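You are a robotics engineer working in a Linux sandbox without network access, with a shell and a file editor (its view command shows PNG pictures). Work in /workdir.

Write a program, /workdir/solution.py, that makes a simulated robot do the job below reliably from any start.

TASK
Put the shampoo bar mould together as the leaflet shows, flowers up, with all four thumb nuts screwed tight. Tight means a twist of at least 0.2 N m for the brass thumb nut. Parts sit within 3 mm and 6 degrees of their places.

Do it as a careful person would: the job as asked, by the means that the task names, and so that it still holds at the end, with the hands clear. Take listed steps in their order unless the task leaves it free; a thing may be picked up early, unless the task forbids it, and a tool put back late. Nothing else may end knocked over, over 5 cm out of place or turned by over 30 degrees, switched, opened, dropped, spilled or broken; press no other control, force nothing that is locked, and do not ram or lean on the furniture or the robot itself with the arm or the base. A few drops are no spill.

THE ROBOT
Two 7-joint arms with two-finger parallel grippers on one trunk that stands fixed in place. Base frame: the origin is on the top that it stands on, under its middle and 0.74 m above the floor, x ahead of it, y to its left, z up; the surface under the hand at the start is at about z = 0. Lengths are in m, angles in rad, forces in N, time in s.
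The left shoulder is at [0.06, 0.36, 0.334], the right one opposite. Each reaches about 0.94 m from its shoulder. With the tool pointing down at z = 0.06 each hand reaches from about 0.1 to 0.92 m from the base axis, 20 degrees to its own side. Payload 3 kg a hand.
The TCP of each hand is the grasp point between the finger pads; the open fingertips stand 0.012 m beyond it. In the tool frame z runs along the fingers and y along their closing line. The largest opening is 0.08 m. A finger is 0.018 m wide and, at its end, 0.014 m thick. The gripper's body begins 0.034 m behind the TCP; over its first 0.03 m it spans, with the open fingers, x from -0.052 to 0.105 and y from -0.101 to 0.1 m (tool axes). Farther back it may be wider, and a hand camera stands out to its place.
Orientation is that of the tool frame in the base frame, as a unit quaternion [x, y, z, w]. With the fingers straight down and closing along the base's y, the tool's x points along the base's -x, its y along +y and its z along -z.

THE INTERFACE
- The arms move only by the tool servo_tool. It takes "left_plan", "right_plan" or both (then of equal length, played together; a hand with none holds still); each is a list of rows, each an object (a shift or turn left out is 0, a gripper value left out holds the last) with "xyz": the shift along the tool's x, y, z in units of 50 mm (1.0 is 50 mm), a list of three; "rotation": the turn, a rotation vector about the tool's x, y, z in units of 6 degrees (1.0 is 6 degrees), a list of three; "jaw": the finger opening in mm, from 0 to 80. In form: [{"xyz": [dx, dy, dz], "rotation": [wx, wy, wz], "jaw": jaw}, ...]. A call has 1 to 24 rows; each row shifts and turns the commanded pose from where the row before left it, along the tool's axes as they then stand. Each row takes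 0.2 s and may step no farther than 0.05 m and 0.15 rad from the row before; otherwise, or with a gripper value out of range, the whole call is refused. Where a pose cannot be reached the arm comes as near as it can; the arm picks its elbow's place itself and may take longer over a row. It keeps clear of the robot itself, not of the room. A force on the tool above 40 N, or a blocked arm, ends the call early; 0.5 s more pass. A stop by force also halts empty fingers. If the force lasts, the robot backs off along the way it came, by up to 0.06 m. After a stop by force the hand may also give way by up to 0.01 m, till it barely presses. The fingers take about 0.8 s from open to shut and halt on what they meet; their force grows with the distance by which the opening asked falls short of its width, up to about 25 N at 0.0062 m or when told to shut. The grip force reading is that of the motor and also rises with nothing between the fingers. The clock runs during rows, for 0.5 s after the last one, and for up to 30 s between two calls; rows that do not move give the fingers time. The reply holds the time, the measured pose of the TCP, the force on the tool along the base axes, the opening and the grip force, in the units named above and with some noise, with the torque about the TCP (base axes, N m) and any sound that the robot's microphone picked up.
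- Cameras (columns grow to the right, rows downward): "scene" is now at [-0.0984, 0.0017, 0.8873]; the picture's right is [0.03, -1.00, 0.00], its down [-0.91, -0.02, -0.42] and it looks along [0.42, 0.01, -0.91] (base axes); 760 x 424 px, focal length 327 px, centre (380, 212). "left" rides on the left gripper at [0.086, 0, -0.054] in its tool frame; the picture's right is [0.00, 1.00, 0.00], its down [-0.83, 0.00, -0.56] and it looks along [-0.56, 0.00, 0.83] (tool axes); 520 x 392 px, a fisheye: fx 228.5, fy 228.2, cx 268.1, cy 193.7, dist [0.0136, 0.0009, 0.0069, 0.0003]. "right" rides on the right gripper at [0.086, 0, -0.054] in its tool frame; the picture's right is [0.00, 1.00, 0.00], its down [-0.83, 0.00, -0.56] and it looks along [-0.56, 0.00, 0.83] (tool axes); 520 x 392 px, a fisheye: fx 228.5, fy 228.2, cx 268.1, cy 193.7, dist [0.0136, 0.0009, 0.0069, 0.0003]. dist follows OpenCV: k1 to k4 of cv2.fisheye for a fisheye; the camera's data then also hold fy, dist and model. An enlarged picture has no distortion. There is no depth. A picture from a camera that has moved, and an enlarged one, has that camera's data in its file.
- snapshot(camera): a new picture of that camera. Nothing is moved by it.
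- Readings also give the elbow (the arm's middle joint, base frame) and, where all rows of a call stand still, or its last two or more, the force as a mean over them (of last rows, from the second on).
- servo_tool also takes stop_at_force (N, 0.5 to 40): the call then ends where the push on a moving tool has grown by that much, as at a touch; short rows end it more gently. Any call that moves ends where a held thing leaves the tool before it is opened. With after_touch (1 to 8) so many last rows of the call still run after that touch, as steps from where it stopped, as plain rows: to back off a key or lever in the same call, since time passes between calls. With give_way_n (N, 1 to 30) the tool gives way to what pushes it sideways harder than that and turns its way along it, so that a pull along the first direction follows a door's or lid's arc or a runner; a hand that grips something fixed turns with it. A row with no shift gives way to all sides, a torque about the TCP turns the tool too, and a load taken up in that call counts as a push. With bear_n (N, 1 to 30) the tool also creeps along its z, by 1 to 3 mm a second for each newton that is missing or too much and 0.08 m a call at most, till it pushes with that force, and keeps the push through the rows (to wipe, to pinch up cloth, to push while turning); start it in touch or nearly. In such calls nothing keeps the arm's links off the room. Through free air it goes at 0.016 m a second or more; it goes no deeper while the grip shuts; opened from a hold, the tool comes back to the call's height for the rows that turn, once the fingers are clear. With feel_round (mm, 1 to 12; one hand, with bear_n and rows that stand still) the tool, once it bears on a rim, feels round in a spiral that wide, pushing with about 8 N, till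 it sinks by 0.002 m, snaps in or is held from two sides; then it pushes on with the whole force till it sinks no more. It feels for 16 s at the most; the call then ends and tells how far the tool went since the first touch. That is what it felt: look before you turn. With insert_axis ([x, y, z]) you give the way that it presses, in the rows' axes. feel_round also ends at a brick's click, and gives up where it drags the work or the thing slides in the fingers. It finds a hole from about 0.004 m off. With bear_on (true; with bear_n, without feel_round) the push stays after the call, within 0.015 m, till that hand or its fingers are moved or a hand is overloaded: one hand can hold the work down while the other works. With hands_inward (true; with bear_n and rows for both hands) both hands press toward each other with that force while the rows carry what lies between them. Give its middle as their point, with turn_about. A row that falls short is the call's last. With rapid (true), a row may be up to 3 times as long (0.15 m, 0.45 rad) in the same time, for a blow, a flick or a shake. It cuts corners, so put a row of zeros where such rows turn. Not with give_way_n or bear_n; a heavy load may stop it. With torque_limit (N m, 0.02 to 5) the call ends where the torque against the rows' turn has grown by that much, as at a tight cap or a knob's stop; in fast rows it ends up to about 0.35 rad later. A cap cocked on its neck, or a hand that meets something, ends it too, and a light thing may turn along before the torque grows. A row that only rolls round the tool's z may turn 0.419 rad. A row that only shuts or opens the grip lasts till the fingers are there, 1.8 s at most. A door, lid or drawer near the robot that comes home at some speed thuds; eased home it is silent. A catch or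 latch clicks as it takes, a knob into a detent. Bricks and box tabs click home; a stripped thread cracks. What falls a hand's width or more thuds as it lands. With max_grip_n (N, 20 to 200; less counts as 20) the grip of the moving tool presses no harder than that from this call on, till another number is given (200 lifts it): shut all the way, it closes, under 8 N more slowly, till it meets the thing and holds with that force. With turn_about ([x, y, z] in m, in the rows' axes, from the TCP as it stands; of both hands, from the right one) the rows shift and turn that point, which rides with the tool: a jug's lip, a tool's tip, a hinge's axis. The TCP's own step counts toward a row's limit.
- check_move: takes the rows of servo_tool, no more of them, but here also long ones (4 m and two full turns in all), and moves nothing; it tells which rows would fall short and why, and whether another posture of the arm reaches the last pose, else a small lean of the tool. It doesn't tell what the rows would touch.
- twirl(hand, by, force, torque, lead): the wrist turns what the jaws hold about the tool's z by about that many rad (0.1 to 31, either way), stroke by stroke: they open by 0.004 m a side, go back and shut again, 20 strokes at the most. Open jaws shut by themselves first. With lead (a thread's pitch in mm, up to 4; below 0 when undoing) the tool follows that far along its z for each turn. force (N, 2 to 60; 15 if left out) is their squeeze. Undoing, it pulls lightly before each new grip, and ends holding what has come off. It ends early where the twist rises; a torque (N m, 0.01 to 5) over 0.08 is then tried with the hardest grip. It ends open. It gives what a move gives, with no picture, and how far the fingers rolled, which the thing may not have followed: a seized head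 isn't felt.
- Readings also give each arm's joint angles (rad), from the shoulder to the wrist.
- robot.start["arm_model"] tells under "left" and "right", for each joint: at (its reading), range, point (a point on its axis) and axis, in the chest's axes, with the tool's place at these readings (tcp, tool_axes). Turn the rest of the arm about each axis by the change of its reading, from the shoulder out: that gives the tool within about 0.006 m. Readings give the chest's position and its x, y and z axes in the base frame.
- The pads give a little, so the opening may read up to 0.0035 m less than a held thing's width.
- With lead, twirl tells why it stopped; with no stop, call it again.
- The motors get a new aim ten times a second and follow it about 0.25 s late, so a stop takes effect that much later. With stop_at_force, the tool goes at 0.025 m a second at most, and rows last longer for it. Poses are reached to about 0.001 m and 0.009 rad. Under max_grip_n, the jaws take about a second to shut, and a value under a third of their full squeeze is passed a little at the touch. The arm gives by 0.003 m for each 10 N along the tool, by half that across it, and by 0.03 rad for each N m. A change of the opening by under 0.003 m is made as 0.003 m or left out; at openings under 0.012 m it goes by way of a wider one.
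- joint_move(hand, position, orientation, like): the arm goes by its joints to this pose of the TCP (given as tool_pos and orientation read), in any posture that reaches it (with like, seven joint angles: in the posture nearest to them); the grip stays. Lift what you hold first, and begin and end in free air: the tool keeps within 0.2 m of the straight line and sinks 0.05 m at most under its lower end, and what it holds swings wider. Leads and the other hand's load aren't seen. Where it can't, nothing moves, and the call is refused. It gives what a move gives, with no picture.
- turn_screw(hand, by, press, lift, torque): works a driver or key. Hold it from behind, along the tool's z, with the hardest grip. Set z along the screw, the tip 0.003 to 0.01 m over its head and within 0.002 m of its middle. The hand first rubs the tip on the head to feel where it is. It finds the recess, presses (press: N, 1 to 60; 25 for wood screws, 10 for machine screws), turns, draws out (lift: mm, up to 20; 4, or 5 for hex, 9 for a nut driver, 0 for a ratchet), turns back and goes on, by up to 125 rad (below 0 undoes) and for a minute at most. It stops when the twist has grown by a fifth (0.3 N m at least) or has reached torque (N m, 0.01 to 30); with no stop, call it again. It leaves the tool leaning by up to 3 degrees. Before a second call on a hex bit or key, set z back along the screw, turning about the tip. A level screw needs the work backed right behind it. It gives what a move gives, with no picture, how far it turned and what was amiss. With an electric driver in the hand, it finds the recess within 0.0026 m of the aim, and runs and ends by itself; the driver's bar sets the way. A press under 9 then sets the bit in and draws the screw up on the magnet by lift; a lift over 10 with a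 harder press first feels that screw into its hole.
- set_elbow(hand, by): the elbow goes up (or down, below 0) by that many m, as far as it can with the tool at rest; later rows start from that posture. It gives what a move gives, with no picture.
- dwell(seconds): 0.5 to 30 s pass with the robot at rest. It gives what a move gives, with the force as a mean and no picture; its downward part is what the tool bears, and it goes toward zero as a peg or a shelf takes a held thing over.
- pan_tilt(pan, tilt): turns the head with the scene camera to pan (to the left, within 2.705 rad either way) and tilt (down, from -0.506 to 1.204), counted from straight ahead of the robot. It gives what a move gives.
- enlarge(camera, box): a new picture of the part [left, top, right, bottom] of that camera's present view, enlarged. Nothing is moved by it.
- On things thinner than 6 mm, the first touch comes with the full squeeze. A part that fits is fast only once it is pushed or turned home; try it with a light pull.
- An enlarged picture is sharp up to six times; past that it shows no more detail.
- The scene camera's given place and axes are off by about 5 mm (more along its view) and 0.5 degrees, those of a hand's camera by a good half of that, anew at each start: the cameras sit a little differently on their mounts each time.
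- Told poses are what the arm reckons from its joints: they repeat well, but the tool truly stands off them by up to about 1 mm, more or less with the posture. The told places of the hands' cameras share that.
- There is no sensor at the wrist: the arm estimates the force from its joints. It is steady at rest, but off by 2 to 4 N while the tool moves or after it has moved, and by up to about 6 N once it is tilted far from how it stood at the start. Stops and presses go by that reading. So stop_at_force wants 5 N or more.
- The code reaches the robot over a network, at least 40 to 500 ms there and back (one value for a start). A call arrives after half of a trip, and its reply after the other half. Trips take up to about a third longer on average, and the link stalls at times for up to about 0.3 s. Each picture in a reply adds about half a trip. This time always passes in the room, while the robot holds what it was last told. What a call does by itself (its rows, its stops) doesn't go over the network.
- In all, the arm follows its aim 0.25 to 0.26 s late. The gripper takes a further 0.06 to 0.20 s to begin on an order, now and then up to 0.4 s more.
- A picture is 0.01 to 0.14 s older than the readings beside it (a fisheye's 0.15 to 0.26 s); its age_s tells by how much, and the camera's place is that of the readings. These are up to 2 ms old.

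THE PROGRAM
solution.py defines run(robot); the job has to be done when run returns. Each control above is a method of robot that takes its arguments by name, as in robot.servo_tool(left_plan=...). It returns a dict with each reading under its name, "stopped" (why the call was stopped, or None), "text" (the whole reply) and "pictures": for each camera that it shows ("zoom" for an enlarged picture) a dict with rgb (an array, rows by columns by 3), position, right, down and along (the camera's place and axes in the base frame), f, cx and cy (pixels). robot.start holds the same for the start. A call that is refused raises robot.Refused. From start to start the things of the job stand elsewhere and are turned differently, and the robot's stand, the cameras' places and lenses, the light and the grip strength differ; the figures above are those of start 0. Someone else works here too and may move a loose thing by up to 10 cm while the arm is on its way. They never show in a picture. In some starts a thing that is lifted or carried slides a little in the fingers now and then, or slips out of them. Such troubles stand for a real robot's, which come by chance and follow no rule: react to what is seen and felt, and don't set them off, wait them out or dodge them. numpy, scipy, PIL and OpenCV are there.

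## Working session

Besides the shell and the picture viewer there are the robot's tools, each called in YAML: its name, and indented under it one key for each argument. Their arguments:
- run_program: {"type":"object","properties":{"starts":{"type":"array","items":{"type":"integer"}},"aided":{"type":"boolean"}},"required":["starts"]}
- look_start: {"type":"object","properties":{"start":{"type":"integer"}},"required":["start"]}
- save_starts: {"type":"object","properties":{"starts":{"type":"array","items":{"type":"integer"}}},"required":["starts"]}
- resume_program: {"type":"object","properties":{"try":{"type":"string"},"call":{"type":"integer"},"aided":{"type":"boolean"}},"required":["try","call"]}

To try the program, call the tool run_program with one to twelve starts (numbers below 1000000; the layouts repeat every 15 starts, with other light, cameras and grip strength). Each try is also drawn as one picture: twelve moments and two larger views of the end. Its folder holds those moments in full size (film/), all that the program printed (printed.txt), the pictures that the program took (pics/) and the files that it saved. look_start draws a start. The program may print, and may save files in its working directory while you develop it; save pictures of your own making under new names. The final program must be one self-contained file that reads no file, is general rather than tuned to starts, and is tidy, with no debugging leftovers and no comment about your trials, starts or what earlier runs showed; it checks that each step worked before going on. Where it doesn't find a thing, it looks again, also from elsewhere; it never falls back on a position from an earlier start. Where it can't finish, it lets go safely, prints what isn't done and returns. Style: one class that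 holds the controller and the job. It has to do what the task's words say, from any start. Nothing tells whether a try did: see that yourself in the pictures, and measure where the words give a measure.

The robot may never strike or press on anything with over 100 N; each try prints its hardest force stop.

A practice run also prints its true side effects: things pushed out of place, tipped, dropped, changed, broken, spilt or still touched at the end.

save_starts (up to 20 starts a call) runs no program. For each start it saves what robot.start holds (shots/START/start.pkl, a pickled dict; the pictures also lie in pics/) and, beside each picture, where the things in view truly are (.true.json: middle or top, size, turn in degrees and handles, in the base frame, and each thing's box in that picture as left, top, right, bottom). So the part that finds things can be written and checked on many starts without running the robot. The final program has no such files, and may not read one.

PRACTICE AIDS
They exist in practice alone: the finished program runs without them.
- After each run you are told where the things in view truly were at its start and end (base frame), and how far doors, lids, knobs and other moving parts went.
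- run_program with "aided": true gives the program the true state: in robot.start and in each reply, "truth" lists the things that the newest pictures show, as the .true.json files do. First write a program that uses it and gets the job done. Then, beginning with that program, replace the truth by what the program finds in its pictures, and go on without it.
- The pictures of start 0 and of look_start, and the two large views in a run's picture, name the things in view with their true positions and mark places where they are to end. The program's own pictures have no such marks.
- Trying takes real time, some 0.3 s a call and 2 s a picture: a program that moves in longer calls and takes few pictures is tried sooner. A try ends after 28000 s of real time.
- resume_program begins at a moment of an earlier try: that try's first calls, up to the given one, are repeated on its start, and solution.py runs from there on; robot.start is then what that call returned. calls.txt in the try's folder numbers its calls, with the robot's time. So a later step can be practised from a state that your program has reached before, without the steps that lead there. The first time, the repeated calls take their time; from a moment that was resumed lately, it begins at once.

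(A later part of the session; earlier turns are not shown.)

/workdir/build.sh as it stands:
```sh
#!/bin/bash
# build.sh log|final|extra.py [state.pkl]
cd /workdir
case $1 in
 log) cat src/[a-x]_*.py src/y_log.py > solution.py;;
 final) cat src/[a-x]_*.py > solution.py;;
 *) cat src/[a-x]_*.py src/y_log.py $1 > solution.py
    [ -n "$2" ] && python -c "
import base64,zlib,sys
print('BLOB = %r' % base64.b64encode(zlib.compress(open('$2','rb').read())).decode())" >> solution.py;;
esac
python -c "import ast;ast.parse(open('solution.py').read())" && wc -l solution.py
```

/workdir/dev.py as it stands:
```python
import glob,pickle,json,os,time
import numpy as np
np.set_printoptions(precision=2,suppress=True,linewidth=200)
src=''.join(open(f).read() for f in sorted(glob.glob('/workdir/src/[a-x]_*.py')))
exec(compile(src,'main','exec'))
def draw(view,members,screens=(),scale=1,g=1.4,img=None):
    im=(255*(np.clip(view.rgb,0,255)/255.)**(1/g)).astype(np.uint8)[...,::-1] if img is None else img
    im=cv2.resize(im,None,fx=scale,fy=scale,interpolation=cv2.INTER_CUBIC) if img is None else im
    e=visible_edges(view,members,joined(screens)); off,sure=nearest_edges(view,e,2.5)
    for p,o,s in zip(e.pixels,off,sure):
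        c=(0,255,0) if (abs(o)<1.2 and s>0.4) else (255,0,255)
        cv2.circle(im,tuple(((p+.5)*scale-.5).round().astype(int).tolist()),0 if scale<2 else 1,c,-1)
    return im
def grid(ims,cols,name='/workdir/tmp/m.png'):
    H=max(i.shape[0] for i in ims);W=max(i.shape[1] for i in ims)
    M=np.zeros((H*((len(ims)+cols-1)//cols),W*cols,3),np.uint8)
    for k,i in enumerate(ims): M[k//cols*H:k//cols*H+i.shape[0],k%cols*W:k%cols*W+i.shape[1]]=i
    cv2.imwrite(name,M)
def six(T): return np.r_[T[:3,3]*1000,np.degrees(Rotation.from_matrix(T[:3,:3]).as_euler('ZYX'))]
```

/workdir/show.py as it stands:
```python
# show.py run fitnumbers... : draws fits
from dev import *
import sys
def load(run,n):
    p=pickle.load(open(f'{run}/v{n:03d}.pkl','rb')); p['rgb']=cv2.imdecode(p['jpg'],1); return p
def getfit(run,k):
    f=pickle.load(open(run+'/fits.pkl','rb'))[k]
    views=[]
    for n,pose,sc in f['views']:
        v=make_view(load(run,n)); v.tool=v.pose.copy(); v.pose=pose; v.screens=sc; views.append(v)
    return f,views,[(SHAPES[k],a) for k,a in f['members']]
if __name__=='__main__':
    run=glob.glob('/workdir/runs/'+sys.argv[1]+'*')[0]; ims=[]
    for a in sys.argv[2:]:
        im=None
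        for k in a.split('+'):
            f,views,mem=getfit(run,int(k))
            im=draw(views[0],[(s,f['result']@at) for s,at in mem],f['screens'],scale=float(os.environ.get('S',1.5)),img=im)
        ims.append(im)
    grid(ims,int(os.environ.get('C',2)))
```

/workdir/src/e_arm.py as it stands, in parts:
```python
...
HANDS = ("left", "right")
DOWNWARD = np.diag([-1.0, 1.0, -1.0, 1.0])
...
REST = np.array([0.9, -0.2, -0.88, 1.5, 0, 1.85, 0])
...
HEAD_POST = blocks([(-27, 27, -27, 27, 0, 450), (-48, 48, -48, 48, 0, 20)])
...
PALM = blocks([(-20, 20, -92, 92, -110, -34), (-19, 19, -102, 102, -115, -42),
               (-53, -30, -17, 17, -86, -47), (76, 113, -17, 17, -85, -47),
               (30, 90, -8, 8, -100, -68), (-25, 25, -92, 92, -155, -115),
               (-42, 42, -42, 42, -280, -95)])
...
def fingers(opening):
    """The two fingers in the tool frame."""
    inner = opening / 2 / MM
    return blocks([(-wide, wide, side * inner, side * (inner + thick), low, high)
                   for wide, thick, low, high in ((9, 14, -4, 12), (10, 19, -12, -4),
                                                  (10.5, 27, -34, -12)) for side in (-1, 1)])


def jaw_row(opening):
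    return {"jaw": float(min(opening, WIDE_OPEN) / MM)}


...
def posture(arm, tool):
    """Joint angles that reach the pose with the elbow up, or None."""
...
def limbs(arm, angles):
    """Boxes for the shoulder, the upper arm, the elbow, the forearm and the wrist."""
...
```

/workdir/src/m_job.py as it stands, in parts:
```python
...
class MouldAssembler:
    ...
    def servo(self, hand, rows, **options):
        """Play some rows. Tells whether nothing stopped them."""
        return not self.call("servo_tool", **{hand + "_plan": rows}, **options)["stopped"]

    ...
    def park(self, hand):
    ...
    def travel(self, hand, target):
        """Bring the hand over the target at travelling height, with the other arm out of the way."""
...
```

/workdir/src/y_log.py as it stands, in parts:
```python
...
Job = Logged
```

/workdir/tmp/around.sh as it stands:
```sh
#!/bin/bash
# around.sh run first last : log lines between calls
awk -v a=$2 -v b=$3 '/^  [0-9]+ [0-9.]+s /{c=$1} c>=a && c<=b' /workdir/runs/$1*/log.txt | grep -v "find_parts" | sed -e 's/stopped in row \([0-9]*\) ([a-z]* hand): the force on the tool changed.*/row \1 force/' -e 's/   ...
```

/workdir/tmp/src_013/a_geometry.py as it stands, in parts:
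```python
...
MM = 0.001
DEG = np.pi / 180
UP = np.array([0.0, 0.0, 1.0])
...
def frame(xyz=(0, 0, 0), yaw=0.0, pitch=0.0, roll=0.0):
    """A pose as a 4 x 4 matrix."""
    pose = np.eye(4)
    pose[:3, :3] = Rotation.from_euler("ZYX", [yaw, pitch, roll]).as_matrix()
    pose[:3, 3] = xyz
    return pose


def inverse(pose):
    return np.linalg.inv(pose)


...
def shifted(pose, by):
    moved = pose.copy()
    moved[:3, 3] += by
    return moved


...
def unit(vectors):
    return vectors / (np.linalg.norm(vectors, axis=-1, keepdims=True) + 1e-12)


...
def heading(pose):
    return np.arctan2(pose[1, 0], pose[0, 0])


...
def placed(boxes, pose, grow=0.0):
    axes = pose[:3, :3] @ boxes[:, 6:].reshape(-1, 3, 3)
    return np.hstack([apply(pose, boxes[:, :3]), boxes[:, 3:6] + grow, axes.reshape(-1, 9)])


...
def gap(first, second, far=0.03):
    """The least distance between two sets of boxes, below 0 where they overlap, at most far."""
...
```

```bash
cd /workdir; export PYTHONPATH=$PYTHONPATH:.; W=200 tmp/around.sh 019_start135 62 72 | head -30; W=200 tmp/around.sh 019_start149 36 84 | cut -c1-220 | grep -v "^ [a-z ]* \[" | head -70
```

```text
 62 113.4s servo l [ 427.6 -148. 86. 0.5 0.1 -0.1] w 47.5 F [-0.1 -0.1 -1.9] T [0.13, -0.15, -0.11] 
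 63 114.9s servo l [ 427.6 -147.9 209.8 0.5 0.1 -0.1] w 47.5 F [-0.3 -0.6 -2. ] T [0.13, -0.03, -0.09] 
 64 119.1s joint l [ 366. 42.5 232.2 -129.4 0.3 0.3] w 4.6 F [ 0.2 -0.3 -0.7] T [0.05, -0.03, -0.02] {'unlike': [0.02, 0.26, 0.05, -0.32, 0.0, 0.05, 1.18]} STOP stopped (left hand): the held thing lef
 | heard: thud / stopped (left hand): the held thing left the tool; the commanded pose is now the measured one
MISHAP the arm was held up on its way [([0.3, 0.078, 0.033], 167.0, 0), ([0.428, -0.148, 0.013], 0.0, 0)]
 65 120.3s servo l [ 366. 42.5 232.2 -129.4 0.3 0.3] w 11.0 F [ 0.2 0. -0.7] T [0.03, -0.03, -0.02] 
 66 123.4s joint l [533.7 387.3 598.2 -2.5 4.4 -8.8] w 11.0 F [ 0.6 -1.3 -1.3] T [0.13, 0.06, 0.08] 
 fit#72 v25,26,27,28 find_base base [306.7 103.7 7.9 -13. -0.1 -0.1] d [ 0.1 -0.1 -0.3 -0.1 -0. -0.1] sup 0.78 sure 0.75 n 653 truth-est [0.3 0.2 0.2] yaw 0.0 tilt 0
 72 135.4s joint r [269.5 0.1 249.7 179.9 -0. -0.2] w 57.8 F [ 0.5 0.8 -0.6] T [0.22, 0.01, 0.11] 
 36 68.3s servo r [427.4 -69.3 83.4 179.9 0.1 0.1] w 48.0 F [-0.7 1.9 -0.1] T [-0.19, 0.09, -0.11] 
 37 69.8s servo r [428. -69.9 210.4 179.9 0.1 -0. ] w 48.0 F [-0.1 1.6 -0.1] T [-0.16, 0.07, -0.08] 
 38 74.1s joint r [357.1 71.9 211. 50.9 -0.4 -0.5] w 0.0 F [0.4 1.3 1.1] T [-0.16, 0.16, 0.01] {'unlike': [-0.09, -0.04, 0.01, 0.05, -0.01, -0.02, -0.65]} STOP stopped (right hand): the held thing lef
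 | heard: thud / stopped (right hand): the held thing left the tool; the commanded pose is now the measured one
MISHAP the arm was held up on its way [([0.428, -0.07, 0.013], 0.0, 0), ([0.428, -0.148, 0.013], 0.0, 0)]
 39 75.3s servo r [357.3 71.5 210.9 51.1 -0.4 -0.5] w 6.1 F [0.4 1.3 1.2] T [-0.16, 0.18, 0.02] 
 40 77.8s joint r [ 533.7 -387.4 598.7 2.5 4.3 8.9] w 6.1 F [-0.7 1. 1. ] T [-0.05, 0.06, -0.08] 
 fit#43 v17,18,19,20 find_base base [320.6 132.2 8.2 17.5 -0. -0. ] d [ 0. 0. -0. 0. -0. -0.] sup 0.84 sure 0.80 n 633 truth-est [ 0.4 -0.2 -0.1] yaw 0.5 tilt 0
 46 89.7s joint r [ 269.9 -0.1 250.4 -179.9 0.1 0. ] w 6.1 F [0.7 0.4 0.7] T [0.02, 0.21, -0.01] 
 47 91.5s servo r [270. -0.2 250.3 180. 0.1 0. ] w 79.8 F [0.7 0.4 0.8] T [0.03, 0.21, 0.0] 
 50 97.2s joint r [ 533.8 -386.4 598.3 2.1 4.6 8.7] w 79.8 F [-2.4 1.6 0.9] T [-0.21, -0.01, -0.11] 
 51 101.1s joint l [270. 0.2 249.7 179.9 0.1 -0. ] w 80.0 F [1.7 0.1 1.4] T [-0.06, 0.2, 0.18] 
 52 102.2s servo l [270.1 0.2 249.7 180. 0. 0. ] w 80.0 F [1.1 0.1 0.7] T [0.01, 0.16, 0.19] 
 55 107.8s joint l [533.8 387.6 597.7 -2.4 4.5 -8.8] w 80.0 F [ 1.1 -0.2 -0.1] T [0.08, -0.14, 0.09] 
 56 110.4s joint r [329.6 0.3 299.6 104.5 0.3 0. ] w 79.8 F [-1.4 1.3 -0.1] T [-0.05, 0.0, 0.01] 
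 57 113.1s joint r [ 419.8 -370.2 365.3 100. -0.1 -0.1] w 79.8 F [-0.1 1.4 2.3] T [-0.13, 0.18, -0.05] 
 58 114.3s servo r [ 419.9 -369.9 365.2 100. -0.1 -0.1] w 79.8 F [-0.1 1.4 2.4] T [-0.14, 0.17, -0.05] 
 63 119.9s joint r [329.6 0.8 299.8 103.6 0.1 0.2] w 79.8 F [-0.1 1. 2. ] T [-0.09, 0.09, 0.02] 
 64 122.8s joint r [ 534. -387.7 598.4 2.4 4.6 8.8] w 79.8 F [-1.1 0.8 0.3] T [-0.05, 0.06, 0.02] 
 65 126.2s joint l [ 419.7 370.6 364.5 -100.2 0. 0. ] w 80.0 F [ 0. -0.2 1.8] T [0.08, -0.13, 0.24] 
 66 127.3s servo l [ 419.9 370.4 364.7 -100.1 0. 0. ] w 80.0 F [-0.1 -0.1 1.9] T [0.05, -0.13, 0.25] 
SURVEY missing ['flower plate']
TAKE flower plate [ 427.8 -148.5 8.3 0.1 -0.5 0. ] left grip [ 0. 0. 17. 0. 0. 0.] roll 0 cost 6.4 open 53/62 drop 0.0 goal [ 328.7 106.4 27.7 -162.5 0. 0. ]
 71 137.4s joint l [ 426.5 -148.6 209.7 0.2 -0.7 -0.1] w 80.0 F [-0.2 0.5 1.2] T [0.0, 0.01, 0.18] 
 72 139.4s servo l [ 427.3 -148.6 85.5 0.1 -0.6 -0. ] w 61.0 F [-0.7 1.4 -0.3] T [-0.2, -0.14, 0.25] 
 fit#102 v33 measure_loose flower plate [ 427.7 -148.4 8.4 -0.3 0.2 -0. ] d [ 0. 0.1 0.2 -0. 0.2 -0.4] sup 0.98 sure 0.96 n 169 truth-est [ 0.3 0.4 -0.2] yaw 0.3 tilt 0
 fit#103 v33 measure_loose clamp bar [ 232.9 -109.8 8.1 177.3 -0. 0. ] d [-0.7 -0.3 -0.1 0. -0. 0.2] sup 0.88 sure 0.87 n 44 truth-est [ 0.1 -0.2 -0.1] yaw -0.3 tilt 0
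 fit#104 v33 measure_loose short divider [ 427.7 -205.4 8. -0.3 0.1 -0.4] d [ 0. 0.1 -0.2 -0.4 0.1 -0.2] sup 0.84 sure 0.70 n 129 truth-est [0.2 0.3 0.5] yaw 0.3 tilt 0
 74 141.7s servo l [ 427.5 -148.6 51. -0.3 -0.1 0. ] w 53.0 F [-0.7 0.9 0.9] T [-0.01, -0.03, 0.1] 
 fit#105 v34 measure_loose flower plate [ 427.3 -148.3 8.7 -0.3 0.1 0. ] d [-0.4 0.1 0.5 0. 0.1 0. ] sup 0.98 sure 0.97 n 200 truth-est [ 0.7 0.3 -0.5] yaw 0.3 tilt 0
 76 144.1s servo l [ 427.5 -148.1 25.9 -0.3 -0.1 0. ] w 53.0 F [-0.3 0.3 2.7] T [-0.04, -0.15, 0.25] {saf: 8} 
 77 146.0s servo l [ 427.2 -148.2 26. -0.3 -0.1 0. ] w 47.7 F [-0.3 0.3 2.7] T [-0.05, -0.15, 0.24] 
 78 147.7s servo l [ 427.1 -148.2 41.2 -0.3 -0.1 -0.1] w 47.7 F [-0.5 0. -2. ] T [-0.08, -0.12, -0.05] {saf: 15} 
 79 149.1s servo l [ 427.2 -148.5 86.3 -0.3 -0.1 0. ] w 47.7 F [-0.5 0.7 -0.7] T [0.05, -0.1, 0.01] 
 80 150.6s servo l [ 427.3 -148.1 210.4 -0.3 -0.1 0. ] w 47.7 F [ 0.1 1.1 -1.1] T [-0.25, -0.02, -0.04] 
 81 155.7s joint l [ 328.5 106.2 210. -162.3 0.3 -0.2] w 47.7 F [ 0.4 -0.2 0.8] T [0.07, 0.01, 0.08] 
 fit#106 v35 measure_base base [320.8 132.2 7.9 17.2 0. -0. ] d [ 0.2 0. -0.3 -0. 0. -0.3] sup 0.93 sure 0.90 n 202 truth-est [ 0.2 -0.2 0.1] yaw 0.8 tilt 0
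 fit#107 v35 measure_held flower plate [ 328. 106.4 192.5 -162.2 0.2 -0.2] d [-0.4 -0.3 0.5 -0. 0.2 -0.1] sup 0.89 sure 0.86 n 203 truth-est [ 0. -0.4 -0.3] yaw 0.2 tilt 0
 fit#108 v35 measure_held flower plate [ 328. 106.4 192.5 -162.2 0.2 -0.2] d [-0.4 -0.3 0.5 -0. 0.2 -0.1] sup 0.89 sure 0.86 n 203 truth-est [ 0. -0.4 -0.3] yaw 0.2 tilt 0
 83 158.2s servo l [ 328.9 106. 61.5 -163. -0.4 -0.2] w 37.8 F [-0.5 0.4 1.8] T [-0.06, -0.02, 0.24] STOP stopped in row 5 (left hand): the held thing left the tool; the commanded pose is now the meas
MISHAP the hand was held up on its way [([0.359, 0.064, 0.033], -136.0, 0), ([0.328, 0.106, 0.197], -162.0, 0)]
 84 159.8s servo l [ 328.9 106.2 61.4 -162.9 -0.4 -0.2] w 43.4 F [-0.5 0.4 1.7] T [-0.05, -0.02, 0.25] 
```

```bash
cd /workdir; export PYTHONPATH=$PYTHONPATH:.; python - <<'E'
from show import *
ims=[]
for run,ns in (('019_start135',(27,28)),('019_start149',(19,20))):
    for n in ns:
        p=load('runs/'+run,n); im=(255*(p['rgb']/255.)**(1/1.4)).astype(np.uint8)[...,::-1].copy(); print(im.shape); ims.append(im)
grid(ims,2)
E
```

```text
(424, 760, 3)
(424, 760, 3)
(424, 760, 3)
(424, 760, 3)
```

View /workdir/tmp/m.png

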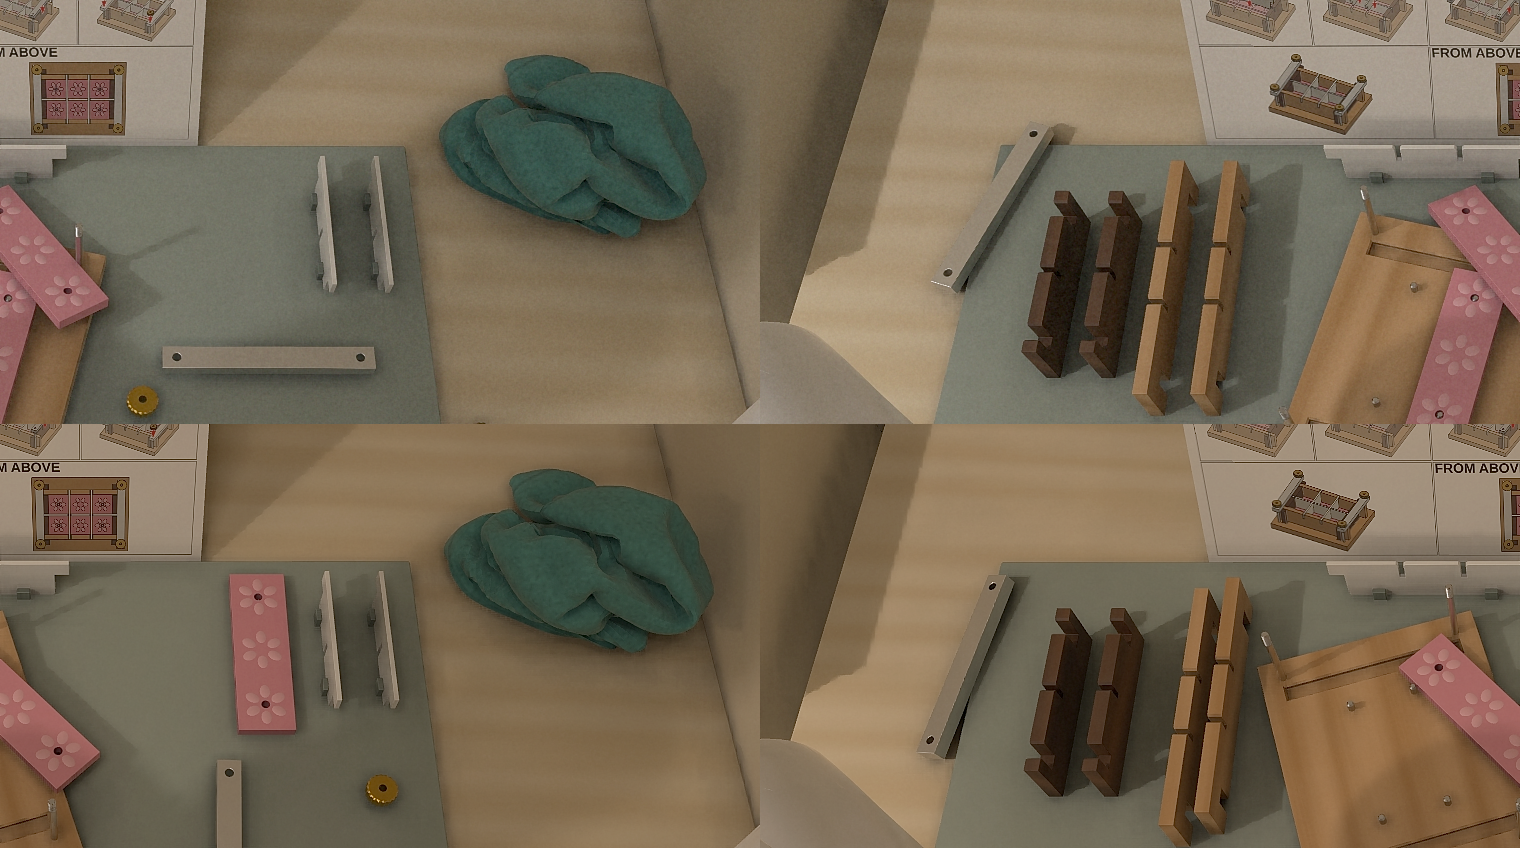

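```bash
cd /workdir; cat > tmp/map1.py <<'E'

def rows_between(poses):
    rows = []
    for a, b in zip(poses, poses[1:]):
        m = inverse(a) @ b
        rows.append({"xyz": (m[:3, 3] / 0.05).tolist(), "rotation": (Rotation.from_matrix(m[:3, :3]).as_rotvec() / (6 * DEG)).tolist()})
    return rows
def main(robot):
    job = Job(robot)
    def work():
        rng = np.random.default_rng(1)
        for h in HANDS: job.park(h)
        data = []
        hand = "left"; arm = job.arms[hand]
        for name, centre, home, phis in (("other", job.arms["right"].points[1], (0.36, -0.15, 0.25), (-25, 110)), ("post", np.zeros(3), (0.33, 0.05, 0.25), (-60, 70)), ("own", arm.points[1], (0.4, 0.25, 0.25), (-110, 40))):
            for yaw0 in (-150, -60, 30):
                b = np.arctan2(home[1] - arm.points[1][1], home[0] - arm.points[1][0])
                job.travel(hand, frame(home, b + yaw0 * DEG + 20 * DEG) @ DOWNWARD)
                job.servo(hand, [jaw_row(40 * MM)])
                here = arm.aim
                n = 0; tries = 0
                while n < (60 if name == "other" else 25) and tries < 2000:
                    tries += 1
                    phi = rng.uniform(*phis) * DEG; z = rng.choice([0.022, 0.05, 0.1, 0.16, 0.21])
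                    yaw = heading(here @ DOWNWARD) + rng.uniform(-60, 60) * DEG
                    pitch = rng.choice([0, 0, 0, 20, -20, 40, -40]) * DEG
                    d = np.array([np.cos(phi), np.sin(phi), 0])
                    far = frame(centre * [1, 1, 0] + d * 0.27 + z * UP, yaw, pitch) @ DOWNWARD
                    end = shifted(far, -d * 0.19)
                    if posture(arm, far) is None or posture(arm, shifted(far, -d * 0.08)) is None: continue
                    poses = [here, far] + [shifted(far, -d * 0.01 * k) for k in range(1, 22)]
                    try:
                        r = robot.check_move(**{hand + "_plan": rows_between(poses)})
                    except robot.Refused as e:
                        print("refused", e); n += 1; continue
                    n += 1
                    if len(data) < 3: print({k: (v if k != "pictures" else None) for k, v in r.items()})
                    data.append((name, poses, r["text"]))
        pickle.dump((data, job.arms), open("map.pkl", "wb"))
    return job, work
E
./build.sh tmp/map1.py
```

```text
1813 solution.py
```

run_program:
  starts: [0]
  aided: true

```text
start 0: the program ran to its end; ended at 140 s after 350 calls; force stops 0; side effects: none; picture: runs/020_start0/film.png
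truly, at the start (base frame, m): mould base middle [0.307, 0.104, 0.053], turned 167.0 degrees; flower plate middle [0.428, -0.07, 0.013], turned 0.0 degrees; short wall middle [0.368, 0.372, 0.034], turned 0.0 degrees; long wall middle [0.368, 0.28, 0.031], turned 0.0 degrees; short divider middle [0.428, -0.205, 0.026], turned 0.0 degrees; clamp bar middle [0.458, 0.498, 0.014], turned -18.0 degrees; flower plate middle [0.428, -0.148, 0.013], turned 0.0 degrees; short wall middle [0.368, 0.418, 0.034], turned 0.0 degrees; long wall middle [0.368, 0.326, 0.031], turned 0.0 degrees; short divider middle [0.428, -0.252, 0.026], turned 0.0 degrees; clamp bar middle [0.308, -0.15, 0.014], turned -90.0 degrees; long divider middle [0.493, 0.11, 0.031], turned -90.0 degrees; brass thumb nut middle [0.269, -0.045, 0.015], turned -5.0 degrees; brass thumb nut middle [0.121, -0.136, 0.007], turned 20.0 degrees; brass thumb nut middle [0.24, -0.32, 0.007], turned 108.0 degrees; brass thumb nut middle [0.125, -0.241, 0.007], turned 83.0 degrees
truly, at the end (base frame, m): mould base middle [0.307, 0.104, 0.053], turned 167.0 degrees; flower plate middle [0.428, -0.07, 0.013], turned 0.0 degrees; short wall middle [0.368, 0.372, 0.034], turned 0.0 degrees; long wall middle [0.368, 0.28, 0.031], turned 0.0 degrees; short divider middle [0.428, -0.205, 0.026], turned 0.0 degrees; clamp bar middle [0.458, 0.498, 0.014], turned -18.0 degrees; flower plate middle [0.428, -0.148, 0.013], turned 0.0 degrees; short wall middle [0.368, 0.418, 0.034], turned 0.0 degrees; long wall middle [0.368, 0.326, 0.031], turned 0.0 degrees; short divider middle [0.428, -0.252, 0.026], turned 0.0 degrees; clamp bar middle [0.308, -0.15, 0.014], turned -90.0 degrees; long divider middle [0.493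, 0.11, 0.031], turned -90.0 degrees; brass thumb nut middle [0.269, -0.045, 0.015], turned -5.0 degrees; brass thumb nut middle [0.121, -0.136, 0.007], turned 20.0 degrees; brass thumb nut middle [0.24, -0.32, 0.007], turned 108.0 degrees; brass thumb nut middle [0.125, -0.241, 0.007], turned 83.0 degrees
17, 18, 19, 20, 21, 22 (row 8: the arm would meet the robot's body; short by 0.004 m and 0.0 rad; no clear posture reaches the last pose from here)", 'truth': [{'name': 'mould base', 'centre': [0.307, 0.104, 0.053], 'size': [0.236, 0.19, 0.09], 'yaw': 167.0, 'tilt': 0, 'foot_top_z': [0.008, 0.098]}, {'name': 'flower plate', 'centre': [0.428, -0.07, 0.013], 'size': [0.156, 0.048, 0.01], 'yaw': 0.0, 'tilt': 0, 'foot_top_z': [0.008, 0.018]}, {'name': 'short wall', 'centre': [0.368, 0.372, 0.034], 'size': [0.152, 0.012, 0.051], 'yaw': 0.0, 'tilt': 0, 'foot_top_z': [0.008, 0.059]}, {'name': 'long wall', 'centre': [0.368, 0.28, 0.031], 'size': [0.22, 0.012, 0.046], 'yaw': 0.0, 'tilt': 0, 'foot_top_z': [0.008, 0.055]}, {'name': 'short divider', 'centre': [0.428, -0.205, 0.026], 'size': [0.128, 0.004, 0.035], 'yaw': 0.0, 'tilt': 0, 'foot_top_z': [0.008, 0.043]}, {'name': 'clamp bar', 'centre': [0.458, 0.498, 0.014], 'size': [0.176, 0.02, 0.012], 'yaw': -18.0, 'tilt': 0, 'foot_top_z': [0.008, 0.02]}, {'name': 'flower plate', 'centre': [0.428, -0.148, 0.013], 'size': [0.156, 0.048, 0.01], 'yaw': 0.0, 'tilt': 0, 'foot_top_z': [0.008, 0.018]}, {'name': 'short wall', 'centre': [0.368, 0.418, 0.034], 'size': [0.152, 0.012, 0.051], 'yaw': 0.0, 'tilt': 0, 'foot_top_z': [0.008, 0.059]}, {'name': 'long wall', 'centre': [0.368, 0.326, 0.031], 'size': [0.22, 0.012, 0.046], 'yaw': 0.0, 'tilt': 0, 'foot_top_z': [0.008, 0.055]}, {'name': 'short divider', 'centre': [0.428, -0.252, 0.026], 'size':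 [0.128, 0.004, 0.035], 'yaw': 0.0, 'tilt': 0, 'foot_top_z': [0.008, 0.043]}, {'name': 'clamp bar', 'centre': [0.308, -0.15, 0.014], 'size': [0.176, 0.02, 0.012], 'yaw': -90.0, 'tilt': 0, 'foot_top_z': [0.008, 0.02]}, {'name': 'long divider', 'centre': [0.493, 0.11, 0.031], 'size': [0.182, 0.004, 0.046], 'yaw': -90.0, 'tilt': 0, 'foot_top_z': [0.008, 0.054]}, {'name': 'brass thumb nut', 'centre': [0.269, -0.045, 0.015], 'size': [0.026, 0.025, 0.014], 'yaw': -5.0, 'tilt': 0, 'foot_top_z': [0.008, 0.022]}, {'name': 'brass thumb nut', 'centre': [0.121, -0.136, 0.007], 'size': [0.026, 0.025, 0.014], 'yaw': 20.0, 'tilt': 0, 'foot_top_z': [0.0, 0.014]}, {'name': 'brass thumb nut', 'centre': [0.24, -0.32, 0.007], 'size': [0.026, 0.025, 0.014], 'yaw': 108.0, 'tilt': 0, 'foot_top_z': [0.0, 0.014]}, {'name': 'brass thumb nut', 'centre': [0.125, -0.241, 0.007], 'size': [0.026, 0.025, 0.014], 'yaw': 83.0, 'tilt': 0, 'foot_top_z': [0.0, 0.014]}], 'pictures': None}
fitted 0 calls 20 views 0 time 132.4
```

```bash
cd /workdir; export PYTHONPATH=$PYTHONPATH:.; python - <<'E'
from dev import *
import re,collections
data,arms=pickle.load(open('runs/020_start0/map.pkl','rb'))
print(len(data))
for d in data[:6]: print(d[0], d[2][:600]); print()
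c=collections.Counter(re.sub(r'[0-9.]+','N',re.search(r'\(.*\)',d[2],re.S).group(0)) if '(' in d[2] else d[2][:80] for d in data)
for k,v in c.most_common(): print(v,k)
E
```

```text
330
other left hand would fall short: row 12, 13, 14, 15, 16, 17, 18, 19, 20, 21, 22 (row 12: the arm would meet the other arm; short by 0.01 m and 0.0 rad; no clear posture reaches the last pose from here)

other left hand would fall short: row 1, 2, 3, 4, 5, 6, 7, 8, 9, 10, 11, 12, 13, 14, 15, 16, 17, 18, 19, 20, 21, 22 (row 1: the arm would meet the robot's body; short by 0.022 m and 0.0 rad; no clear posture reaches the last pose from here)

other left hand would fall short: row 8, 9, 10, 11, 12, 13, 14, 15, 16, 17, 18, 19, 20, 21, 22 (row 8: the arm would meet the robot's body; short by 0.004 m and 0.0 rad; no clear posture reaches the last pose from here)

other left hand would fall short: row 7, 8, 9, 10, 11, 12, 13, 14, 15, 16, 17, 18, 19, 20, 21, 22 (row 7: the arm would meet the robot's body; short by 0.011 m and 0.0 rad; no clear posture reaches the last pose from here)

other left hand would fall short: row 11, 12, 13, 14, 15, 16, 17, 18, 19, 20, 21, 22 (row 11: the arm would meet the other arm; short by 0.004 m and 0.0 rad; no clear posture reaches the last pose from here)

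other left hand would fall short: row 12, 13, 14, 15, 16, 17, 18, 19, 20, 21, 22 (row 12: the arm would meet the other arm; short by 0.007 m and 0.0 rad; no clear posture reaches the last pose from here)

191 (row N: the arm would meet the robot's body; short by N m and N rad; no clear posture reaches the last pose from here)
82 (row N: the arm would meet the other arm; short by N m and N rad; no clear posture reaches the last pose from here)
26 every row is in reach
8 (row N: joint N, N at its end (N is at the shoulder); short by N m and N rad; no clear posture reaches the last pose from here)
7 (row N: the arm would meet the robot's body; short by N m and N rad; no clear posture reaches the last pose from here; it does with the tool turned by [-N, N, N] rad about the base axes)
7 (row N: the arm would meet the robot's body; short by N m and N rad; no clear posture reaches the last pose from here; it does with the tool turned by [N, N, N] rad about the base axes)
6 (row N: joint N at its end (N is at the shoulder); short by N m and N rad; no clear posture reaches the last pose from here)
3 (row N: the arm would meet the robot's body; short by N m and N rad; no clear posture reaches the last pose from here; it does with the tool turned by [N, N, -N] rad about the base axes)
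```

```bash
cd /workdir; export PYTHONPATH=$PYTHONPATH:.; cat > tmp/an.py <<'E'
from dev import *
import re,collections
data,arms=pickle.load(open('runs/020_start0/map.pkl','rb'))
B=[]
for name,poses,t in data:
    m=re.search(r'\(row (\d+): the arm would meet (the robot|the other)[^;]*; short by ([0-9.]+) m',t)
    if not m: continue
    k=int(m.group(1)); s=float(m.group(3))
    if k==1: continue
    d=unit(poses[1][:3,3]-poses[-1][:3,3])
    B.append((name,m.group(2)[4:],shifted(poses[k],d*s),d))
arm=arms['left']
if __name__=='__main__':
  for name in ('other','post','own'):
    print(name)
    c={'other':arms['right'].points[1],'post':np.zeros(3),'own':arm.points[1]}[name]*[1,1,0]
    body={'other':arms['right'].pedestal,'post':HEAD_POST,'own':arm.pedestal}[name]
    rows=[]
    for n,why,P,d in B:
        if n!=name: continue
        a=posture(arm,P)
        g=[gap(placed(b,P),body,0.2)/MM for b in (fingers(40*MM),PALM[:2],PALM[2:5],PALM[5:6],PALM[6:])]
        gl=gap(limbs(arm,a)[2:],body,0.2)/MM if a is not None else -1
        gp=gap(placed(PALM,P),placed(limbs(arms['right'],REST),np.eye(4)),0.2)/MM
        s=six(P@DOWNWARD)
        rows.append((s[2],np.degrees(np.arctan2(d[1],d[0])),why,np.linalg.norm(P[:2,3]-c[:2])/MM,s[3],s[4],g,gl,gp))
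    for r in sorted(rows,key=lambda r:(round(r[0]),r[1])):
        if r[5]**2<1 or name=='x': print('z %.0f phi %.0f %s r %.0f yaw %.0f pitch %.0f'%r[:6],np.array(r[6]).round(0),'limb %.0f parked %.0f'%r[7:], 'MIN %.0f'%min(r[6]))
E
python tmp/an.py
```

```text
other
z 22 phi -4 other r 206 yaw -109 pitch 0 [ 88.  39. 102.  55.  92.] limb 84 parked 36 MIN 39
z 22 phi -3 other r 160 yaw 148 pitch 0 [56. 31. 44. 38. 47.] limb 44 parked -1 MIN 31
z 22 phi 3 robot r 206 yaw -94 pitch 0 [ 88.  39. 115.  57.  92.] limb 84 parked 45 MIN 39
z 22 phi 3 robot r 210 yaw 17 pitch 0 [116.  92.  42. 110.  92.] limb 87 parked 61 MIN 42
z 22 phi 4 robot r 199 yaw -23 pitch 0 [100.  70.  33.  84.  88.] limb 78 parked 38 MIN 33
z 22 phi 11 robot r 201 yaw -61 pitch 0 [81. 37. 68. 50. 85.] limb 81 parked 64 MIN 37
z 22 phi 15 robot r 195 yaw -49 pitch 0 [76. 35. 46. 47. 74.] limb 76 parked 68 MIN 35
z 22 phi 17 robot r 156 yaw -137 pitch 0 [40. 31. 44. 35. 35.] limb 40 parked 36 MIN 31
z 22 phi 27 robot r 158 yaw -150 pitch 0 [40. 31. 31. 56. 39.] limb 34 parked 42 MIN 31
z 22 phi 29 robot r 202 yaw -43 pitch 0 [67. 31. 60. 41. 70.] limb 67 parked 94 MIN 31
z 22 phi 33 robot r 206 yaw -44 pitch 0 [62. 31. 69. 35. 79.] limb 63 parked 97 MIN 31
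z 22 phi 56 robot r 158 yaw -128 pitch 0 [32. 31. 25. 53. 36.] limb 4 parked 69 MIN 25
z 50 phi -6 robot r 220 yaw -5 pitch 0 [134. 122.  50. 135. 118.] limb 93 parked 55 MIN 50
z 50 phi -1 robot r 186 yaw -61 pitch 0 [70. 33. 67. 39. 74.] limb 71 parked 32 MIN 33
z 50 phi 4 robot r 201 yaw -104 pitch 0 [ 82.  42. 101.  50.  95.] limb 85 parked 37 MIN 42
z 50 phi 17 robot r 194 yaw -47 pitch 0 [75. 44. 72. 47. 72.] limb 77 parked 65 MIN 44
z 50 phi 22 robot r 212 yaw 8 pitch 0 [113. 103.  30. 118. 101.] limb 94 parked 78 MIN 30
z 50 phi 24 robot r 214 yaw 17 pitch 0 [108.  99.  30. 118. 101.] limb 93 parked 84 MIN 30
z 50 phi 25 robot r 206 yaw -56 pitch 0 [72. 37. 77. 42. 83.] limb 84 parked 68 MIN 37
z 50 phi 33 robot r 204 yaw 9 pitch 0 [92. 83. 20. 98. 81.] limb 68 parked 72 MIN 20
z 50 phi 33 robot r 194 yaw -28 pitch 0 [60. 42. 72. 41. 52.] limb 62 parked 80 MIN 41
z 50 phi 42 robot r 172 yaw -90 pitch 0 [23. 38. 55. 33. 30.] limb 37 parked 64 MIN 23
z 50 phi 45 robot r 167 yaw -175 pitch 0 [40. 49. 38. 44. 27.] limb 29 parked 60 MIN 27
z 50 phi 45 robot r 179 yaw -7 pitch 0 [41. 41. 60. 36. 34.] limb 39 parked 73 MIN 34
z 50 phi 71 robot r 159 yaw -98 pitch 0 [45. 59. 38. 66. 49.] limb 25 parked 47 MIN 38
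z 50 phi 77 robot r 204 yaw -26 pitch 0 [60. 41. 72. 47. 85.] limb 74 parked 88 MIN 41
z 50 phi 87 robot r 204 yaw 176 pitch 0 [ 64.  43.  91.  52. 101.] limb 81 parked 63 MIN 43
z 50 phi 97 robot r 193 yaw 147 pitch 0 [54. 38. 57. 43. 75.] limb 68 parked 48 MIN 38
z 100 phi 1 other r 169 yaw -147 pitch 0 [73. 46. 60. 52. 56.] limb 57 parked 20 MIN 46
z 100 phi 2 other r 167 yaw -160 pitch 0 [77. 67. 56. 70. 58.] limb 56 parked 16 MIN 56
z 100 phi 24 robot r 204 yaw -83 pitch 0 [ 79.  31. 116.  49.  91.] limb 88 parked 51 MIN 31
z 100 phi 35 robot r 172 yaw 168 pitch 0 [63. 45. 42. 48. 42.] limb 47 parked 29 MIN 42
z 100 phi 41 robot r 206 yaw 126 pitch 0 [ 63.  25. 110.  46.  85.] limb 72 parked 60 MIN 25
z 100 phi 52 robot r 206 yaw -45 pitch 0 [ 63.  22. 107.  44.  82.] limb 57 parked 65 MIN 22
z 100 phi 59 robot r 159 yaw -112 pitch 0 [63. 63. 30. 69. 50.] limb 19 parked 59 MIN 30
z 100 phi 61 robot r 204 yaw -44 pitch 0 [ 63.  33. 100.  46.  75.] limb 60 parked 61 MIN 33
z 100 phi 77 robot r 155 yaw -140 pitch 0 [50. 25. 46. 32. 44.] limb 37 parked 44 MIN 25
z 100 phi 83 robot r 198 yaw -29 pitch 0 [70. 40. 98. 56. 82.] limb 83 parked 58 MIN 40
z 100 phi 87 robot r 156 yaw -60 pitch 0 [63. 31. 43. 41. 50.] limb 44 parked 26 MIN 31
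z 160 phi 10 other r 170 yaw -96 pitch 0 [65. 16. 90. 25. 73.] limb 62 parked 10 MIN 16
z 160 phi 12 other r 149 yaw -133 pitch 0 [49. 35. 49. 30. 38.] limb 42 parked 24 MIN 30
z 160 phi 14 other r 185 yaw -71 pitch 0 [77. 29. 96. 36. 81.] limb 76 parked 3 MIN 29
z 160 phi 17 other r 166 yaw 180 pitch 0 [93. 83. 57. 85. 68.] limb 58 parked 16 MIN 57
z 160 phi 20 other r 184 yaw 26 pitch 0 [98. 88. 16. 94. 77.] limb 75 parked 25 MIN 16
z 160 phi 68 other r 165 yaw 158 pitch 0 [48.  4. 74. 11. 61.] limb 38 parked 16 MIN 4
z 160 phi 69 other r 165 yaw 156 pitch 0 [49.  6. 72. 12. 59.] limb 39 parked 16 MIN 6
z 160 phi 76 other r 132 yaw -59 pitch 0 [37. 11. 26. 11. 22.] limb 14 parked -14 MIN 11
z 160 phi 86 other r 161 yaw 13 pitch 0 [54.  9. 62. 17. 62.] limb 48 parked 10 MIN 9
z 160 phi 87 other r 143 yaw -148 pitch 0 [39. -2. 52.  3. 37.] limb 31 parked 16 MIN -2
z 160 phi 96 other r 169 yaw -179 pitch 0 [63. 18. 92. 28. 77.] limb 55 parked -12 MIN 18
z 210 phi 0 other r 214 yaw 138 pitch 0 [120.  84. 112.  86. 107.] limb 106 parked 15 MIN 84
z 210 phi 2 other r 201 yaw -100 pitch 0 [ 98.  49. 120.  58. 104.] limb 94 parked 17 MIN 49
z 210 phi 4 other r 201 yaw -95 pitch 0 [ 98.  49. 124.  59. 107.] limb 93 parked 17 MIN 49
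z 210 phi 7 other r 219 yaw 23 pitch 0 [134. 117.  59. 123. 114.] limb 110 parked 4 MIN 59
z 210 phi 12 other r 160 yaw -172 pitch 0 [87. 85. 54. 80. 63.] limb 58 parked 18 MIN 54
z 210 phi 25 other r 174 yaw 16 pitch 0 [92. 92. -1. 87. 70.] limb 68 parked 7 MIN -1
z 210 phi 25 other r 170 yaw -7 pitch 0 [83. 75. 19. 70. 59.] limb 64 parked 10 MIN 19
z 210 phi 33 other r 187 yaw -44 pitch 0 [69. 25. 97. 28. 72.] limb 74 parked 27 MIN 25
z 210 phi 36 other r 174 yaw 159 pitch 0 [65. 38. 67. 36. 42.] limb 57 parked 18 MIN 36
z 210 phi 39 other r 157 yaw -0 pitch 0 [58. 54. 34. 49. 32.] limb 37 parked 14 MIN 32
z 210 phi 55 other r 131 yaw -149 pitch 0 [43. 34. 17. 29. 12.] limb -3 parked 29 MIN 12
z 210 phi 58 other r 130 yaw -147 pitch 0 [41. 31. 19. 26.  9.] limb -1 parked 27 MIN 9
z 210 phi 60 other r 149 yaw -78 pitch 0 [56. 42. 26. 39. 32.] limb 13 parked 11 MIN 26
z 210 phi 62 other r 154 yaw -74 pitch 0 [60. 42. 33. 39. 36.] limb 20 parked 11 MIN 33
z 210 phi 72 other r 135 yaw -143 pitch 0 [36. 23. 35. 25. 22.] limb 14 parked 25 MIN 22
z 210 phi 76 other r 169 yaw -63 pitch 0 [77. 52. 61. 51. 59.] limb 49 parked 8 MIN 51
z 210 phi 78 other r 186 yaw -46 pitch 0 [83. 49. 84. 51. 74.] limb 67 parked 18 MIN 49
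z 210 phi 81 other r 154 yaw -153 pitch 0 [58.  6. 65. 25. 48.] limb 39 parked 27 MIN 6
z 210 phi 87 other r 146 yaw -84 pitch 0 [74. 72. 43. 67. 52.] limb 34 parked 4 MIN 43
z 210 phi 89 other r 182 yaw -162 pitch 0 [ 77.  31. 101.  39.  81.] limb 71 parked 26 MIN 31
z 210 phi 105 other r 216 yaw 168 pitch 0 [102.  57. 112.  65. 111.] limb 93 parked -5 MIN 57
post
z 22 phi -27 robot r 144 yaw -37 pitch 0 [64. 55.  1. 79. 62.] limb 35 parked 145 MIN 1
z 22 phi -5 robot r 132 yaw -23 pitch 0 [56. 43. -6. 65. 50.] limb 44 parked 200 MIN -6
z 22 phi 7 robot r 82 yaw -30 pitch 0 [ 6.  8.  5.  3. -3.] limb 8 parked 200 MIN -3
z 22 phi 19 robot r 86 yaw -155 pitch 0 [12. 30. -1. 25.  8.] limb 9 parked 200 MIN -1
z 22 phi 20 robot r 81 yaw -17 pitch 0 [ 7. 11.  7.  6. -4.] limb 4 parked 200 MIN -4
z 50 phi -46 robot r 159 yaw 25 pitch 0 [42. 24. 83. 22. 72.] limb 18 parked 113 MIN 22
z 50 phi -32 robot r 90 yaw 136 pitch 0 [18. 30. -0. 25.  8.] limb -3 parked 121 MIN -0
z 50 phi -27 robot r 95 yaw -150 pitch 0 [ 18.  -5.  26. -10.   1.] limb 3 parked 160 MIN -10
z 50 phi -12 robot r 134 yaw -94 pitch 0 [42.  2. 77. 12. 62.] limb 43 parked 200 MIN 2
z 50 phi 5 robot r 82 yaw -127 pitch 0 [11. -3.  9. -8. -4.] limb 8 parked 200 MIN -8
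z 50 phi 9 robot r 134 yaw -76 pitch 0 [42.  2. 77. 10. 59.] limb 52 parked 200 MIN 2
z 100 phi -55 robot r 120 yaw -142 pitch 0 [ 35. -20.  74. -10.  40.] limb -10 parked 114 MIN -20
z 100 phi -54 robot r 266 yaw 8 pitch 0 [134. 102. 164. 112. 162.] limb 38 parked 45 MIN 102
z 100 phi -24 robot r 107 yaw 31 pitch 0 [38.  6. 40.  3. 13.] limb -1 parked 140 MIN 3
z 160 phi -34 robot r 88 yaw -42 pitch 0 [ 38.  29. -37.  24.   7.] limb -6 parked 103 MIN -37
z 160 phi -14 robot r 101 yaw -15 pitch 0 [ 58.  48. -43.  43.  26.] limb 16 parked 141 MIN -43
z 210 phi 26 robot r 86 yaw 32 pitch 0 [ 38.  28. -40.  23.   6.] limb -1 parked 200 MIN -40
own
```

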